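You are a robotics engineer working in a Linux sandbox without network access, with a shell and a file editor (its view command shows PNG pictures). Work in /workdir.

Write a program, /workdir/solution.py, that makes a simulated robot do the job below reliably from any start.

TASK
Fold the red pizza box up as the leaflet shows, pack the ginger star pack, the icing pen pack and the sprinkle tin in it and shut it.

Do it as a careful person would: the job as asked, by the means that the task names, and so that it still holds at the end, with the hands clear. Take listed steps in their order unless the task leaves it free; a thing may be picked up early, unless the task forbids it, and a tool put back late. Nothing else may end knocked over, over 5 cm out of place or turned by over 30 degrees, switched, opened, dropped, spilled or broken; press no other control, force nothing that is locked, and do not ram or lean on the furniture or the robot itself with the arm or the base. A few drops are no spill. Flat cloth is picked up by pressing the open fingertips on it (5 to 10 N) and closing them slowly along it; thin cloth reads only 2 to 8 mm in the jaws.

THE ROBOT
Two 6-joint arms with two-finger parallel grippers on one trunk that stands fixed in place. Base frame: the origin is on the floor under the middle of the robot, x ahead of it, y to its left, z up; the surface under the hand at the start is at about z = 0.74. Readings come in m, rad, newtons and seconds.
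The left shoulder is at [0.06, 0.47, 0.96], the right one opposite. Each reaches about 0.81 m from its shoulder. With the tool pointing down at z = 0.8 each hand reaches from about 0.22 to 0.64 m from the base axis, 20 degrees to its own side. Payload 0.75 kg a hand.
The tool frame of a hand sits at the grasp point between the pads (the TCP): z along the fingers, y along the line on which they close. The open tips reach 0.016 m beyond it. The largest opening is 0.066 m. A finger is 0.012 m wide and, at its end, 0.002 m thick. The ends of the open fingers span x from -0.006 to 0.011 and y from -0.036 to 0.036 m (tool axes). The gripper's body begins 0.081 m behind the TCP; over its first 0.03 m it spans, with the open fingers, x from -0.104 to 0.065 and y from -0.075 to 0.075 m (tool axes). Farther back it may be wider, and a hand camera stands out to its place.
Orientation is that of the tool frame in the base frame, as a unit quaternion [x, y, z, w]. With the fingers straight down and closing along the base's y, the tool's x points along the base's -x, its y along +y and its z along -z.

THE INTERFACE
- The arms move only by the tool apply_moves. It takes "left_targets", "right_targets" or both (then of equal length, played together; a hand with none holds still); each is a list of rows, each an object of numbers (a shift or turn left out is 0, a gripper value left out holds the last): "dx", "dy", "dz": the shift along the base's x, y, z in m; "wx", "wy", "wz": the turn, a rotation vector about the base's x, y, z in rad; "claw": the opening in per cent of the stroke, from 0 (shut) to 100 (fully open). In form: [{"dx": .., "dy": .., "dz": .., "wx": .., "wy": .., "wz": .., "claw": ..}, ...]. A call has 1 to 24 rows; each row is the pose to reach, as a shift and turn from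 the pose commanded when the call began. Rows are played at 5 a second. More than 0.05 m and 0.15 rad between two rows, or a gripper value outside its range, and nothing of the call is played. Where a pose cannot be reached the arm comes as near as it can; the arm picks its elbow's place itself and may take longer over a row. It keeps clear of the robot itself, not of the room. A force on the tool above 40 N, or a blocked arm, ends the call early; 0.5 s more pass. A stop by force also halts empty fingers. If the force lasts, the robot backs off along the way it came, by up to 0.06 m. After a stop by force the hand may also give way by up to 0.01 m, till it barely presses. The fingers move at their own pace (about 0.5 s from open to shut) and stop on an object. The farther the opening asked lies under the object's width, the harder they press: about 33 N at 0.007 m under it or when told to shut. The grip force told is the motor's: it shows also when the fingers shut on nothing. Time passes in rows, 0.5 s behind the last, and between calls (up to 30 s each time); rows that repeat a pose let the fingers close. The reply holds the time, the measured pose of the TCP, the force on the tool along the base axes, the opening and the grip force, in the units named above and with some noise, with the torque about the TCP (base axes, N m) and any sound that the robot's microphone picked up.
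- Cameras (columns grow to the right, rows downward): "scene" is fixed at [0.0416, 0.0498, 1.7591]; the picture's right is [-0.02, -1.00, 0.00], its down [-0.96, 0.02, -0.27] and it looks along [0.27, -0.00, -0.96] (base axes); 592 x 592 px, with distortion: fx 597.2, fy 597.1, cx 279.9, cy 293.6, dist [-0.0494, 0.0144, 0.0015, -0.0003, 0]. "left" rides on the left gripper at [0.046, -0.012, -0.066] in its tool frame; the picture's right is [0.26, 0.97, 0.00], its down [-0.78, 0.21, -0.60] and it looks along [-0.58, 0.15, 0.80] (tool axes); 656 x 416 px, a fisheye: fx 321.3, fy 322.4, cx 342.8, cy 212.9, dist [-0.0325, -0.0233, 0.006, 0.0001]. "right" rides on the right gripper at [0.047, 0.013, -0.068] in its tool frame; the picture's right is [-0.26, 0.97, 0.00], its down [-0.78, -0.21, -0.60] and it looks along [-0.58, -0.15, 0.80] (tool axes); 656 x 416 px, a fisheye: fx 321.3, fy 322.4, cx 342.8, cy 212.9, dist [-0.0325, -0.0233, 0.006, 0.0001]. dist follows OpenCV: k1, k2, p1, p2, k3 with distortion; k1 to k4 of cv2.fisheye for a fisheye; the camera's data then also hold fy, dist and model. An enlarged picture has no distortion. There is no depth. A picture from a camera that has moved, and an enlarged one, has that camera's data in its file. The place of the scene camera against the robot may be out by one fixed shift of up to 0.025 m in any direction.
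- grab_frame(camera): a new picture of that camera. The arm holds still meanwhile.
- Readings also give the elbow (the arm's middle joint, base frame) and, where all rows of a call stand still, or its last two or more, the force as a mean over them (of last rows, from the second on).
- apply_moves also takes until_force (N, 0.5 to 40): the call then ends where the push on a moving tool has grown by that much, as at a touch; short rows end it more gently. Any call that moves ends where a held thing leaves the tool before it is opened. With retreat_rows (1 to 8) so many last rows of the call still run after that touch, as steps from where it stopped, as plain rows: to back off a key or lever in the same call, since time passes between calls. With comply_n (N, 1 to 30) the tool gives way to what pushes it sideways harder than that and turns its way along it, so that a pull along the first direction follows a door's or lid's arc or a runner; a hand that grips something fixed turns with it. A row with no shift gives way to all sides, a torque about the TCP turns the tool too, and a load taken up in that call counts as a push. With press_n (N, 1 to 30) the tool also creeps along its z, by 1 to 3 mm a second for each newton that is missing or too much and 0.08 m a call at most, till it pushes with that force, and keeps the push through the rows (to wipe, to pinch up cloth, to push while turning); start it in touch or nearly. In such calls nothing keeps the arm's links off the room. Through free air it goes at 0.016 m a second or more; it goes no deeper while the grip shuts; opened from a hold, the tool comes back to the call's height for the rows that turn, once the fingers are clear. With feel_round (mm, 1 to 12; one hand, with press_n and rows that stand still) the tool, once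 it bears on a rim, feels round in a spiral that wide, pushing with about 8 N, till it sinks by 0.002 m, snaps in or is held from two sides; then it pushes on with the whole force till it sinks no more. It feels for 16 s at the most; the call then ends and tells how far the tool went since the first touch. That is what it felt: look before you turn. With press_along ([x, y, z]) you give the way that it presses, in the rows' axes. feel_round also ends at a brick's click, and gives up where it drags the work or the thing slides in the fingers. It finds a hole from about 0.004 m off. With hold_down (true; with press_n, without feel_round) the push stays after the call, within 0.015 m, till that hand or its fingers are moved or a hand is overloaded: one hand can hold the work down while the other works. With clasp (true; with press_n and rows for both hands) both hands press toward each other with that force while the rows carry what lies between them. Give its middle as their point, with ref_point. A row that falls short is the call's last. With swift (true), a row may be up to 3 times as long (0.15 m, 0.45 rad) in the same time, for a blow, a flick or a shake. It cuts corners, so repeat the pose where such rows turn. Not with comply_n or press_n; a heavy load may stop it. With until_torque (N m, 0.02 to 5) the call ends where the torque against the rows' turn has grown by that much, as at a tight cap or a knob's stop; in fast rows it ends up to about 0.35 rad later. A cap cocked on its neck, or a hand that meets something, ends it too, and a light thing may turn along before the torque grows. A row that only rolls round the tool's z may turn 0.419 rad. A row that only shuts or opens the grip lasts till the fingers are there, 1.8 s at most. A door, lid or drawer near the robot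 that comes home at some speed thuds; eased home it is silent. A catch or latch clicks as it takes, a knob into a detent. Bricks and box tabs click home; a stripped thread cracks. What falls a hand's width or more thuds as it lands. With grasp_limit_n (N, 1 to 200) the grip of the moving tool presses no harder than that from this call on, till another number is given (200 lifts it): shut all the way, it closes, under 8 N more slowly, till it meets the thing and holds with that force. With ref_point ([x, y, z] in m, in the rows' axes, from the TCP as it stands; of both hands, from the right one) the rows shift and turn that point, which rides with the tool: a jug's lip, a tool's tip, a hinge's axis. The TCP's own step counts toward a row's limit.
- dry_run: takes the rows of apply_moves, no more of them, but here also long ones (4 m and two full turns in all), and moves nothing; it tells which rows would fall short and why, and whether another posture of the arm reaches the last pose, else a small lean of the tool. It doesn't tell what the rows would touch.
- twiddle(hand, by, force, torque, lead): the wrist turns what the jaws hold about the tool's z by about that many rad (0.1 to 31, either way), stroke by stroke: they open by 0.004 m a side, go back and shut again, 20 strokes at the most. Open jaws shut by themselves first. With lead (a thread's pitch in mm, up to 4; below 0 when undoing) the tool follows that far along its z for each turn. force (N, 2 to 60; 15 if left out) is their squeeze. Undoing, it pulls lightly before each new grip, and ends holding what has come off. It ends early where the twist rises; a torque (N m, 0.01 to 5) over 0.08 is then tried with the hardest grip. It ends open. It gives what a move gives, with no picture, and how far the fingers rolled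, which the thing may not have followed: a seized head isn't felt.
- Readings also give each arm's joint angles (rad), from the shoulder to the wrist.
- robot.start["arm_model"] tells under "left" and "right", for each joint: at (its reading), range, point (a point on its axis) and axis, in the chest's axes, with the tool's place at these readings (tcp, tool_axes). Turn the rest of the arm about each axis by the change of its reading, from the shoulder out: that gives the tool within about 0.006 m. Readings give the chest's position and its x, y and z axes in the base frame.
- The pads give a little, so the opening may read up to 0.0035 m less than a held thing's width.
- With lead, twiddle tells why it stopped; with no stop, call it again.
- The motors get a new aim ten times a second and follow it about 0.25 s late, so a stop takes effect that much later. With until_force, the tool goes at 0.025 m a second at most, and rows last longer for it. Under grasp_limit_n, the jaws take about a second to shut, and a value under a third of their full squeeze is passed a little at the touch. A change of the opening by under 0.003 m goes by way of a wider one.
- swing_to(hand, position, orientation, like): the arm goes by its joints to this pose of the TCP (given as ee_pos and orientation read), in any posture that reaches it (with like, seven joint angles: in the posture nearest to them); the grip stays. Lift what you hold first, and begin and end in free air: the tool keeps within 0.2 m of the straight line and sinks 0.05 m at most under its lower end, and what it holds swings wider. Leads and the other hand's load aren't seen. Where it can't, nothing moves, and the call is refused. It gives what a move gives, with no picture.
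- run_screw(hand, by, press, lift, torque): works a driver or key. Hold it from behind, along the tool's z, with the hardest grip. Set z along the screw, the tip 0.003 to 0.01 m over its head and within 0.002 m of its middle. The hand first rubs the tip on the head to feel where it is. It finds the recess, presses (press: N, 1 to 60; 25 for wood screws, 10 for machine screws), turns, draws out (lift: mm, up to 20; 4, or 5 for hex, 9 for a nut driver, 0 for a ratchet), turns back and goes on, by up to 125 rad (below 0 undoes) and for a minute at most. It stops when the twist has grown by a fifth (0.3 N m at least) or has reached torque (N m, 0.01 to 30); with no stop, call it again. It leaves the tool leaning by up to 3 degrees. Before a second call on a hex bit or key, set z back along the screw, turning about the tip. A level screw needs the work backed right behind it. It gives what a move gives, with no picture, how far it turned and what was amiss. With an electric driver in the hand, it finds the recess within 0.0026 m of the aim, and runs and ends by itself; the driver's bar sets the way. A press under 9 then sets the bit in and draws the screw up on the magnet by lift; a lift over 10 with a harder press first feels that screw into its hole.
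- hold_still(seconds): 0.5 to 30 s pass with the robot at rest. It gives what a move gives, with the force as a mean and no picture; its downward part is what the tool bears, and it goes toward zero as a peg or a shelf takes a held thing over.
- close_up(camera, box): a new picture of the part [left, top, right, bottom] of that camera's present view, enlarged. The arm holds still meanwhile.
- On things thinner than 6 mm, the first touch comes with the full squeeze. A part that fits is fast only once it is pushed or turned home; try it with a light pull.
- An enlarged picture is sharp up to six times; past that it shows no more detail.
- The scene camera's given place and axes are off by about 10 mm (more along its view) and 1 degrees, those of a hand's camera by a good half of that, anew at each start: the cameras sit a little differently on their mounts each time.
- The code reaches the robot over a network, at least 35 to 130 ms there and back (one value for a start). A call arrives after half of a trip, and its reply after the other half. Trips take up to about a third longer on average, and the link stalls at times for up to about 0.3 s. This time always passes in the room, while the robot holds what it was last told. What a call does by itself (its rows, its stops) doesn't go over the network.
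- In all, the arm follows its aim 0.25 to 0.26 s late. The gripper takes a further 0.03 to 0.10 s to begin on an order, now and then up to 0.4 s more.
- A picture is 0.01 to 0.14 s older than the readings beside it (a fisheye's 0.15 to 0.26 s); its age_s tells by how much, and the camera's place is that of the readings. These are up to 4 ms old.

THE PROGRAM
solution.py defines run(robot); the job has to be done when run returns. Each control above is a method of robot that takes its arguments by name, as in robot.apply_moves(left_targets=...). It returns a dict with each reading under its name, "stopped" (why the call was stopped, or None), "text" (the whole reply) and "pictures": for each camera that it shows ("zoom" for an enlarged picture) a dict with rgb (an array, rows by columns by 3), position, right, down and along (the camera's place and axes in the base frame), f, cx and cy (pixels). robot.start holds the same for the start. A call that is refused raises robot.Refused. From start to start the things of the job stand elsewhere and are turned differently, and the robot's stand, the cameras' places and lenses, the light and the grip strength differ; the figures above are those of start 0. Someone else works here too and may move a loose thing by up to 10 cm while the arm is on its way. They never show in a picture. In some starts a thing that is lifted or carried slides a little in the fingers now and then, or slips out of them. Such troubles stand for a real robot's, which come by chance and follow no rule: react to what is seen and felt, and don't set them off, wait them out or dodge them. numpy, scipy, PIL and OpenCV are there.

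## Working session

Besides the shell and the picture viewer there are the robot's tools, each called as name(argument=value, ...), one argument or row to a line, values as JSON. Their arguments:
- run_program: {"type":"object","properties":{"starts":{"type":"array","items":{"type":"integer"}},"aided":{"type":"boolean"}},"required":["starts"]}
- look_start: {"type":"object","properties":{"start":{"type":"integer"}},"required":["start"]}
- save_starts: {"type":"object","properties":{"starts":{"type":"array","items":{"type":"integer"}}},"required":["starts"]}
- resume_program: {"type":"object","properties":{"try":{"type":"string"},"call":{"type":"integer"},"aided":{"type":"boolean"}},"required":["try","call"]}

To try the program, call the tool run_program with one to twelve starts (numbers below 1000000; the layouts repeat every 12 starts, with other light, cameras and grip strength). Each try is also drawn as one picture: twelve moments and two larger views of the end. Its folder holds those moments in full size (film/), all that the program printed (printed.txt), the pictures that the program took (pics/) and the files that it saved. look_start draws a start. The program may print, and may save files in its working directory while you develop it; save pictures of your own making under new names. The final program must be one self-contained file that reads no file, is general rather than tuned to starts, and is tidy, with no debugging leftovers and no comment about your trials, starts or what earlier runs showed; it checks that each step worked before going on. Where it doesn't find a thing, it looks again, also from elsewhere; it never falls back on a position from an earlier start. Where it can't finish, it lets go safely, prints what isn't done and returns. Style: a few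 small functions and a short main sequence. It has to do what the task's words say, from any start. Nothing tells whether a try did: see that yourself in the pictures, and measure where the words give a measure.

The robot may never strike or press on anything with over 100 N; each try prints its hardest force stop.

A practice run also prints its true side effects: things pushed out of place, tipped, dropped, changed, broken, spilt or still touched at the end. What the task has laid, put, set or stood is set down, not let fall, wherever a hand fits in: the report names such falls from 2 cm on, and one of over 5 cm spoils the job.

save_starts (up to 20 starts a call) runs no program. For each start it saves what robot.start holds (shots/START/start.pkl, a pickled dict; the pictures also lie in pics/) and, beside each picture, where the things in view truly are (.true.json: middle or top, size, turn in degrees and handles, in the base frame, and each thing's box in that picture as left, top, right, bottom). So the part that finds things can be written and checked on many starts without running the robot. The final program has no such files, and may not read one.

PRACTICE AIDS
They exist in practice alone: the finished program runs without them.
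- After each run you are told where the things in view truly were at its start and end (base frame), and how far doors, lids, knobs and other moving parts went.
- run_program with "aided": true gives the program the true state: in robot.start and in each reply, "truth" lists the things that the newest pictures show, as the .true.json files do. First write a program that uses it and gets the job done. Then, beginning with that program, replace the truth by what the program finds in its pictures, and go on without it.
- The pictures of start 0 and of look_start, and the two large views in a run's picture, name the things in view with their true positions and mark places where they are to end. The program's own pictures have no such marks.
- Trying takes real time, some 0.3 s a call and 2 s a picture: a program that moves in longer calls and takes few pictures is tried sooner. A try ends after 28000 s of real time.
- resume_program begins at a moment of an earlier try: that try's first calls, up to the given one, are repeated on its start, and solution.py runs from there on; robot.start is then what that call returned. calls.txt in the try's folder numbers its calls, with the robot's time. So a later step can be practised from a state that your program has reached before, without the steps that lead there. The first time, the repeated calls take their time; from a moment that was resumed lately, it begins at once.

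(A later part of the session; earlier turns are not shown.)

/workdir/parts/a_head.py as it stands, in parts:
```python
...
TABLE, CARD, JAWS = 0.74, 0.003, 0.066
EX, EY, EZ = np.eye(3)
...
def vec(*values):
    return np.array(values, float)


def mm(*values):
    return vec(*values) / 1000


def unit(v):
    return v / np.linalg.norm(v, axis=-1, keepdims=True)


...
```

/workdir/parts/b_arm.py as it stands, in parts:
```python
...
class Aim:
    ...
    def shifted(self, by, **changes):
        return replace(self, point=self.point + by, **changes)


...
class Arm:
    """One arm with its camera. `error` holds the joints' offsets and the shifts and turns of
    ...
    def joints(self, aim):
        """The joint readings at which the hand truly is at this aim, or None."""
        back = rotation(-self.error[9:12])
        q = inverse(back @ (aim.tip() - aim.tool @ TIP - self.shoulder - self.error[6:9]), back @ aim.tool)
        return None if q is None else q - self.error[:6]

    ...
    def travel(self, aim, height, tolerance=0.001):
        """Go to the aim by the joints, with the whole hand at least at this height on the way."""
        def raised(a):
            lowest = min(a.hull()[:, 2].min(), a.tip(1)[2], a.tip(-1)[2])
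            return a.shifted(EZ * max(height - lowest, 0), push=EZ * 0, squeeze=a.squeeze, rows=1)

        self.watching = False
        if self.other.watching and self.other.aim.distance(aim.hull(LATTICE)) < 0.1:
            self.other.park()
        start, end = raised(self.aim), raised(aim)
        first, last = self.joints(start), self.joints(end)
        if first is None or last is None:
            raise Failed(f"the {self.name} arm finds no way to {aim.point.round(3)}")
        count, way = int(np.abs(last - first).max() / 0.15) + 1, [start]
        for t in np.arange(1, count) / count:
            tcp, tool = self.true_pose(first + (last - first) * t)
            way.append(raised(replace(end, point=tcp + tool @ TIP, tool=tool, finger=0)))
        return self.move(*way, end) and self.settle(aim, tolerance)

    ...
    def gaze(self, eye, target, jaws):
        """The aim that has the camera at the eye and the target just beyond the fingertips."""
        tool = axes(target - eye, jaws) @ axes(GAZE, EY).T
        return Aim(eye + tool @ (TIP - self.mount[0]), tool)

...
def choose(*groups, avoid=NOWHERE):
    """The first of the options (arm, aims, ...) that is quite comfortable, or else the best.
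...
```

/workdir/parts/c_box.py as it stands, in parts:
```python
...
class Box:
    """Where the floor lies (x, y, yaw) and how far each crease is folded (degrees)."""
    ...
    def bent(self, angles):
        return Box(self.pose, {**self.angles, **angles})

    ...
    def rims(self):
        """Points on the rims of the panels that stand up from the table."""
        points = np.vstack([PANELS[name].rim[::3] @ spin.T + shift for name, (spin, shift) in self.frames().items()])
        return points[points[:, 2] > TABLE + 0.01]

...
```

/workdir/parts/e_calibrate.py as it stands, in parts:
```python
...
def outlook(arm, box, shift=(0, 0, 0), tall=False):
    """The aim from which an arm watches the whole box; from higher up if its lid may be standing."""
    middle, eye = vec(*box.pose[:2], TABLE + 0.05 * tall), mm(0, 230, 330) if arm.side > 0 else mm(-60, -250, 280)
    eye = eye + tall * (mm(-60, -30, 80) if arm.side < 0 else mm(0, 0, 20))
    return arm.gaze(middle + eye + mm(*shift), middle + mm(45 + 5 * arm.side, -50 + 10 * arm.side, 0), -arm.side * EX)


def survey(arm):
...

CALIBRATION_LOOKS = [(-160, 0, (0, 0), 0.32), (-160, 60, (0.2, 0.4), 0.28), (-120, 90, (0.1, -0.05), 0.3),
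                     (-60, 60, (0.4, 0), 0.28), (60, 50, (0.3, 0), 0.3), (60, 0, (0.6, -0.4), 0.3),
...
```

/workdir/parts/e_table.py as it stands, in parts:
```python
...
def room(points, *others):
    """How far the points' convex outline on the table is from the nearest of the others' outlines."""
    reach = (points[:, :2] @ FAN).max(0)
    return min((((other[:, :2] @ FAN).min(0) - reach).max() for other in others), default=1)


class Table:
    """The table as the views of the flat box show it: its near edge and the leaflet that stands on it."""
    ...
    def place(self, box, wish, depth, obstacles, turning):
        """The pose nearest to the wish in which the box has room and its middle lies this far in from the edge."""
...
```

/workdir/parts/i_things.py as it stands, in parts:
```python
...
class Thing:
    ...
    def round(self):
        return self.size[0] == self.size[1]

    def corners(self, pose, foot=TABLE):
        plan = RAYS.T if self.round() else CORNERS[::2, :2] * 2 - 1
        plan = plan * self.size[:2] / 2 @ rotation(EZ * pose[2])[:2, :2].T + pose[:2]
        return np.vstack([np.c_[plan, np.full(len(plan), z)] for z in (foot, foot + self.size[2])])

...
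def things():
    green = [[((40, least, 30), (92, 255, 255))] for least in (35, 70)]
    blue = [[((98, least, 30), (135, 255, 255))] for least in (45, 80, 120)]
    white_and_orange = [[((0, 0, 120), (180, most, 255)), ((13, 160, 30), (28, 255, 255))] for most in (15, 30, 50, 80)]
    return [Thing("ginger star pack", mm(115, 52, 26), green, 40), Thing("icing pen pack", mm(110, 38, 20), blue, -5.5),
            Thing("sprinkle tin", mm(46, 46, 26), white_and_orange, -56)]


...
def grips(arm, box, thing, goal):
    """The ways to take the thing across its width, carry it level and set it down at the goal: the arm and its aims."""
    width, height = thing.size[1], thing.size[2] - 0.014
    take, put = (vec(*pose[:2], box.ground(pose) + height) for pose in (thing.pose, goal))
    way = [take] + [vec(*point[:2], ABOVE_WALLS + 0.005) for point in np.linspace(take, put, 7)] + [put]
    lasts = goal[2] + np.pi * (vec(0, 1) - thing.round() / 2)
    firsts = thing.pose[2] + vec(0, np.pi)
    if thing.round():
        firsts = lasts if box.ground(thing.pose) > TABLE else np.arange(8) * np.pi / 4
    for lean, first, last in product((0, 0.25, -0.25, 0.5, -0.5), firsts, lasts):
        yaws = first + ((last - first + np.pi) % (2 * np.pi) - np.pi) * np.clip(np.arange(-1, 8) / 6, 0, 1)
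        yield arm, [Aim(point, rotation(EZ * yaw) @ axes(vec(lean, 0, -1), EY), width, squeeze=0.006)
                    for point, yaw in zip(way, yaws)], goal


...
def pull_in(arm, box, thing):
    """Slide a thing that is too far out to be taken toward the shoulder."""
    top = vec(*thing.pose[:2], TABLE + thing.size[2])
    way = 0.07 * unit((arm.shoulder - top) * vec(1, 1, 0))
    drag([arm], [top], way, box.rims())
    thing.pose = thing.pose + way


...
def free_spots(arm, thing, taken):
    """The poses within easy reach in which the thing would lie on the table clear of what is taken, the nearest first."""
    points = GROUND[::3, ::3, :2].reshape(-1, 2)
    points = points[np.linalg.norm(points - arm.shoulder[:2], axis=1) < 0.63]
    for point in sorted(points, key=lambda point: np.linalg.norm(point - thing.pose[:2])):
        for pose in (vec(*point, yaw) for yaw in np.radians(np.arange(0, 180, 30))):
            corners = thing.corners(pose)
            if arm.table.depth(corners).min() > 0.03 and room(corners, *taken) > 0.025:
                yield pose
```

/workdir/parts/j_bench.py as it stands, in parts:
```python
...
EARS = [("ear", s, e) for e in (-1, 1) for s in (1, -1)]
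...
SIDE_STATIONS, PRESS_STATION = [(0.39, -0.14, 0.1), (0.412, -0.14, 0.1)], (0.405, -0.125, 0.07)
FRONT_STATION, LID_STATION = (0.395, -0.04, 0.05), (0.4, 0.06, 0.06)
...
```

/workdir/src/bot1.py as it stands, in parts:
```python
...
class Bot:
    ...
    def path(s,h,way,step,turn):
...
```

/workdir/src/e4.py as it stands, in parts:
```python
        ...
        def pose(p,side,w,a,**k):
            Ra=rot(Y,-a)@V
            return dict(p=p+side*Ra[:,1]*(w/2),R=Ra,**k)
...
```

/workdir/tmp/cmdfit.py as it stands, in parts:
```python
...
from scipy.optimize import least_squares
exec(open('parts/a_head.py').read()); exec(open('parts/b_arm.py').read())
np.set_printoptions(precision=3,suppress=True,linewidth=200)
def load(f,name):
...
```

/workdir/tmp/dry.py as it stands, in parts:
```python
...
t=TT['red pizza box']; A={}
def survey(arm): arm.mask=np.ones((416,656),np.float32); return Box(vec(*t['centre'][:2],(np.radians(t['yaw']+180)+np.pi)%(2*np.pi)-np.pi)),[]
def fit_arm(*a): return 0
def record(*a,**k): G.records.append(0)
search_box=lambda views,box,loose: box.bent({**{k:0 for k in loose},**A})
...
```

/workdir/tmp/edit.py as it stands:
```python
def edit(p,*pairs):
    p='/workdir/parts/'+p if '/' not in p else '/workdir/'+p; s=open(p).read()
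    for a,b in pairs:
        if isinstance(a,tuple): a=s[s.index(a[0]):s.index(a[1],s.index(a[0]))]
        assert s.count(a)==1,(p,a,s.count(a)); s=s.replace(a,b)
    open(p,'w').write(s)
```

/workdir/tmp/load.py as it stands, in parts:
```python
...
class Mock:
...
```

```bash
cd /workdir; python3 - <<'E'
import sys; sys.path.insert(0,'tmp')
from edit import edit
edit('e_calibrate.py',(("    middle, eye = vec(*box.pose[:2]","\n\ndef survey"),'''    middle, eye = vec(*box.pose[:2], TABLE + 0.05 * tall), mm(0, 230, 330) if arm.side > 0 else mm(-60, -250, 280)
    eye = middle + eye + mm(*shift) + tall * (mm(-60, -30, 80) if arm.side < 0 else mm(0, 0, 20))
    eye[1] = np.clip(eye[1], -0.47, 0.47)
    return arm.gaze(eye, middle + mm(45 + 5 * arm.side, -50 + 10 * arm.side, 0), -arm.side * EX)
'''),("(-120, 90, (0.1, -0.05), 0.3)","(-120, 100, (0, -0.2), 0.3)"))
edit('b_arm.py',(('''            return a.shifted(EZ * max(height - lowest''',"        self.watching = False"),'''            lifted = a.shifted(EZ * max(height - lowest, 0), push=EZ * 0, rows=1)
            drawn = (lifted.shifted((self.shoulder - a.point) * vec(1, 1, 0) * part) for part in np.arange(0, 0.3, 0.015))
            return next((b for b in drawn if self.joints(b) is not None), lifted)

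'''))
edit('i_things.py',("product((0, 0.25, -0.25, 0.5, -0.5), firsts","product((0, 0.25, -0.25, 0.5, -0.5, 0.75, -0.75), firsts"),("way = 0.07 * unit","way = 0.045 * unit"))
E
./mk.sh log; python3 tmp/dry.py 8 | sed 's/^     [a-z]* .*F\[[^]]*\]//' | grep -v '^ *$' | grep -v '^raise_flap' | cut -c1-220 | sed -n '1,8p;26,70p'
```

```text
began 07:42:42
 => #0 t122 q0.90 422 -311 -50 
 [goal 0.367 -0.33 -0.873]drag_box => #1 t138 q0.90 367 -330 -50 
 [goal 0.332 -0.31 -0.611]carry_box => #5 t312 q0.90 332 -310 -35 
 [saw 1] [c 0.7]
transfer
   [saw 1] [saw 1]
transfer
roll_front [c 0.6] [c 0.5]
 => #18 t1019 q0.90 406 -51 0 front=52 top=56 inner=35
roll_front [c 0.6] [c 0.5]
 => #19 t1077 q0.90 406 -51 0 front=90 top=80 inner=99
seat_tabs
 => #20 t1107 q0.90 406 -51 0 front=90 top=80 inner=99
 [goal 0.446 -0.0234 -0.262]carry_box => #21 t1135 q0.90 446 -23 -15 
 [goal 0.466 -0.00339 -0.175]carry_box => #25 t1256 q0.90 466 -3 -10 
pack ginger star pack => #42 t1777 q0.90 466 -3 -10 
 [goal 0.405 -0.125 -0.0873]carry_box => #43 t1800 q0.90 405 -125 -5 
 [saw 1] [lies 166 283 33 91]
pull_in [c 0.2] => #44 t1821 q0.90 405 -125 -5 
 [saw 1] [lies 131 248 5 62] [c 0.3]
transfer
   => #45 t1868 q0.90 405 -125 -5 
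 [saw 1] [lies -58 58 -6 46]
nudge
   => #46 t1895 q0.90 405 -125 -5 
 [saw 1] [lies -58 58 14 66]
pack icing pen pack => #47 t1924 q0.90 405 -125 -5 
 [saw 1] [lies 144 256 -49 -2] [c 0.4]
transfer
   => #48 t1969 q0.90 405 -125 -5 
 [saw 1] [lies -55 55 -44 -7]
nudge
   => #49 t1996 q0.90 405 -125 -5 
 [saw 1] [lies -55 55 -24 14]
pack sprinkle tin => #50 t2010 q0.90 405 -125 -5 
 [saw 1] [lies 159 205 -122 -77]
transfer
   => #51 t2043 q0.90 405 -125 -5 
 [saw 1] [lies -23 23 -79 -33] [goal 0.466 -0.00339 0]carry_box => #52 t2074 q0.90 466 -3 0 
lift_lid
 => #53 t2134 q0.90 466 -3 0 back=14 lid=4
close_lid
 [c 0.7]
 => #54 t2234 q0.90 466 -3 0 back=60 lid=30
close_lid
 [c 0.7]
 => #55 t2336 q0.90 466 -3 0 back=85 lid=55
close_lid
 [c 0.7]
 => #56 t2429 q0.90 466 -3 0 back=90 lid=90
The box is folded, packed and shut.
END t2445 real39    
```

```bash
cd /workdir; python3 - <<'E'
import sys; sys.path.insert(0,'tmp')
from edit import edit
edit('i_things.py',(", 0.75, -0.75), firsts","), firsts"),("room(corners, *taken) > 0.025","room(corners, *taken) > 0.02"))
E
cat > tmp/spots.py <<'E'
import sys; sys.path.insert(0,'/workdir/tmp')
from load import *
m=Mock(8); R,L=Arm(m,'right'),Arm(m,'left'); R.other,L.other=L,R
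T=Table.__new__(Table); T.inward,T.edge,T.fixtures=pickle.load(open('/workdir/tmp/charts.pkl','rb'))[8]; R.table=T
ims=[]
for flat,corr in (0,0),(1,0),(0,1),(1,1):
    th=things()
    for t,p in zip(th,[(.641,-.076,172),(.442,-.06,125),(.515,-.01,0)]): t.pose=vec(p[0],p[1],np.radians(p[2]))
    box=Box(vec(.335,-.305,-.61),{('side',1):80,('side',-1):80})
    places=[T.place(box,vec(x,y,0),d,[],True) for x,y,d in(PRESS_STATION,FRONT_STATION)]
    needed=[Box(p,{} if flat else box.angles).corners() for p in places]
    if flat: needed=[Box(places[0],box.angles).corners(),Box(places[1],{('side',1):40}).corners()]
    im=np.full((450,400,3),255,np.uint8)
    def dr(P,c): cv2.polylines(im,[cv2.convexHull(np.int32(np.c_[(.25-P[:,1])*450,(.9-P[:,0])*450]))],True,c,1)
    for n in needed: dr(n,(0,0,255))
    dr(box.corners(),(0,0,120)); dr(T.fixtures[0],(0,0,0))
    for t in th: dr(t.corners(t.pose),(180,180,180))
    ex=[th[0].corners(th[0].pose+.045*unit((R.shoulder-th[0].pose)*vec(1,1,0)))]*corr
    for t in th[1:]:
        taken=[*needed,box.corners(),*T.fixtures,*[o.corners(o.pose) for o in th if o is not t],*ex]
        sp=list(islice(free_spots(R,t,taken),10)); t.pose=choose((o for g in sp for o in grips(R,box,t,g)),avoid=box.rims())[2]; print(flat,corr,t.name,t.pose.round(3)); dr(t.corners(t.pose),(255,0,0))
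    for e in ex: dr(e,(0,180,0))
    for st in PRESS_STATION,FRONT_STATION: print('   ',T.place(box.bent({e:-20 for e in EARS}),vec(*st[:2],0),st[2],[t.corners(t.pose) for t in th],True).round(3))
    ims.append(im)
cv2.imwrite('/workdir/tmp/m.png',np.hstack(ims))
E
python3 tmp/spots.py
```

```text
0 0 icing pen pack [ 0.566 -0.18   1.571]
0 0 sprinkle tin [ 0.638 -0.228  1.571]
    [ 0.395 -0.115 -0.087]
    [ 0.406 -0.051  0.   ]
1 0 icing pen pack [ 0.578 -0.192  1.571]
1 0 sprinkle tin [ 0.65  -0.252  1.571]
    [ 0.395 -0.115 -0.087]
    [ 0.406 -0.051  0.   ]
0 1 icing pen pack [ 0.578 -0.204  1.571]
0 1 sprinkle tin [ 0.65  -0.252  1.571]
    [ 0.395 -0.115 -0.087]
    [ 0.406 -0.051  0.   ]
1 1 icing pen pack [ 0.578 -0.228  1.571]
1 1 sprinkle tin [ 0.65  -0.252  1.571]
    [ 0.395 -0.115 -0.087]
    [ 0.406 -0.051  0.   ]
```

View /workdir/tmp/m.png

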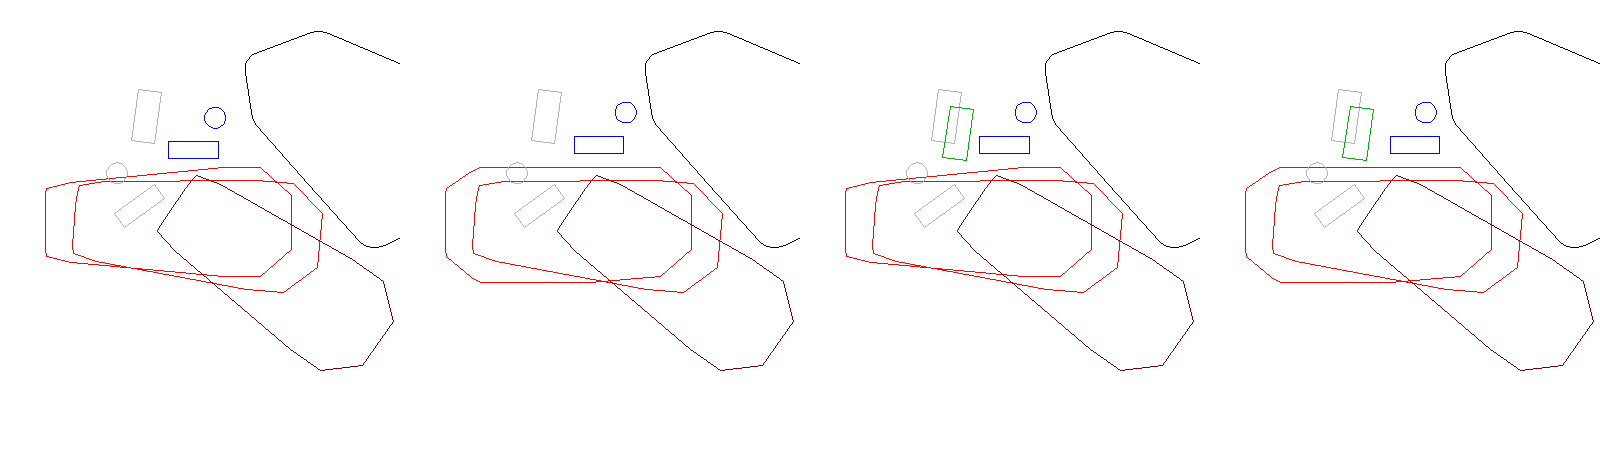

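```bash
cd /workdir && ls && wc -l parts/*
```

```text
__pycache__
last.sh
mk.sh
mont.py
parts
parts_v1
parts_v2
parts_v3
parts_v4
parts_v5
parts_v6
parts_v7
pics
runs
shots
solution.py
src
start0
tmp
   49 parts/a_head.py
  309 parts/b_arm.py
  119 parts/c_box.py
  200 parts/d_see.py
  120 parts/e_calibrate.py
   66 parts/e_table.py
  118 parts/f_fold.py
  315 parts/g_pair.py
   37 parts/h_place.py
  192 parts/i_things.py
  194 parts/j_bench.py
   17 parts/z_run.py
 1736 total
Run 043: DWELL matters (8 s at 147 -> rest 85; quick 160 -> 86). Hard side press bends ears back -33 (then finger lands on them). New ear stroke OK 6/7 (jam = outer finger hits side end; more clearance). Tilt+prop scoop works, top breaks first; hand-over must open with small lean (outer finger dragged chain). Scoop hand hits items if box y>-.04. Lid push+tuck works; back wall stays up. carry only if side>=75.
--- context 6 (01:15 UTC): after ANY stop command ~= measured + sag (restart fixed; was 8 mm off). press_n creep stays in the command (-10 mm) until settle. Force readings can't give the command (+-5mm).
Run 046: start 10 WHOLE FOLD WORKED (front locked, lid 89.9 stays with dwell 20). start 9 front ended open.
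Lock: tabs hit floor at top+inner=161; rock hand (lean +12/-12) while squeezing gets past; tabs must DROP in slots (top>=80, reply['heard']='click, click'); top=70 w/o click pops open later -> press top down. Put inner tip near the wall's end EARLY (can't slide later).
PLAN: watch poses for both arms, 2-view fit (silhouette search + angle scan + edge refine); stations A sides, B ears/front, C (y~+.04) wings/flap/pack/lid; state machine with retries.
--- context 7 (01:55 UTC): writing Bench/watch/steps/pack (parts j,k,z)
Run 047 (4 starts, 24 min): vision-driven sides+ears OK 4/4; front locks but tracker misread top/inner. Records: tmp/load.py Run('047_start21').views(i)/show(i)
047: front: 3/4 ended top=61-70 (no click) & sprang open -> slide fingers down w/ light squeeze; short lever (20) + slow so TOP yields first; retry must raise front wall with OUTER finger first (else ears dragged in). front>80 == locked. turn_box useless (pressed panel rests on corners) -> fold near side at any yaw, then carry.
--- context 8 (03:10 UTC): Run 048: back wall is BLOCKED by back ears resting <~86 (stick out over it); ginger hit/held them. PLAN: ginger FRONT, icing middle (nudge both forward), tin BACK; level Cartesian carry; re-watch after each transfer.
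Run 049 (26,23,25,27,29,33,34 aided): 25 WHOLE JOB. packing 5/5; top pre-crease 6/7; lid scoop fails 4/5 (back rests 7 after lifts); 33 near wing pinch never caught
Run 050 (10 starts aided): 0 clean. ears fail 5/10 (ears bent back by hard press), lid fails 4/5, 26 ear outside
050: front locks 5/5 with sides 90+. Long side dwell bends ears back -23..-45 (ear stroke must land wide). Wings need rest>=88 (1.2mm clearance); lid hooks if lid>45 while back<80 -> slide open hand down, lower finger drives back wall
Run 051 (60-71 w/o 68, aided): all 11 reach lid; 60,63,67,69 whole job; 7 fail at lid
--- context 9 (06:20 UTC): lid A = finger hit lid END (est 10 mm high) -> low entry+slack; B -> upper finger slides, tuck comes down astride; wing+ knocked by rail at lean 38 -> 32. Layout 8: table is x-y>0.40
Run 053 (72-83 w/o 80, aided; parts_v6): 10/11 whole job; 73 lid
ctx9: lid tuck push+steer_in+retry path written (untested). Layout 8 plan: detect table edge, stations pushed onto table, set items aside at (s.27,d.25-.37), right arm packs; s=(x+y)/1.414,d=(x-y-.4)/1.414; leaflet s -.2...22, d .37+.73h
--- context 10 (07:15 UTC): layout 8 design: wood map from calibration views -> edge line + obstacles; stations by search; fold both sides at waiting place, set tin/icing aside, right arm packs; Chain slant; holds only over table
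```

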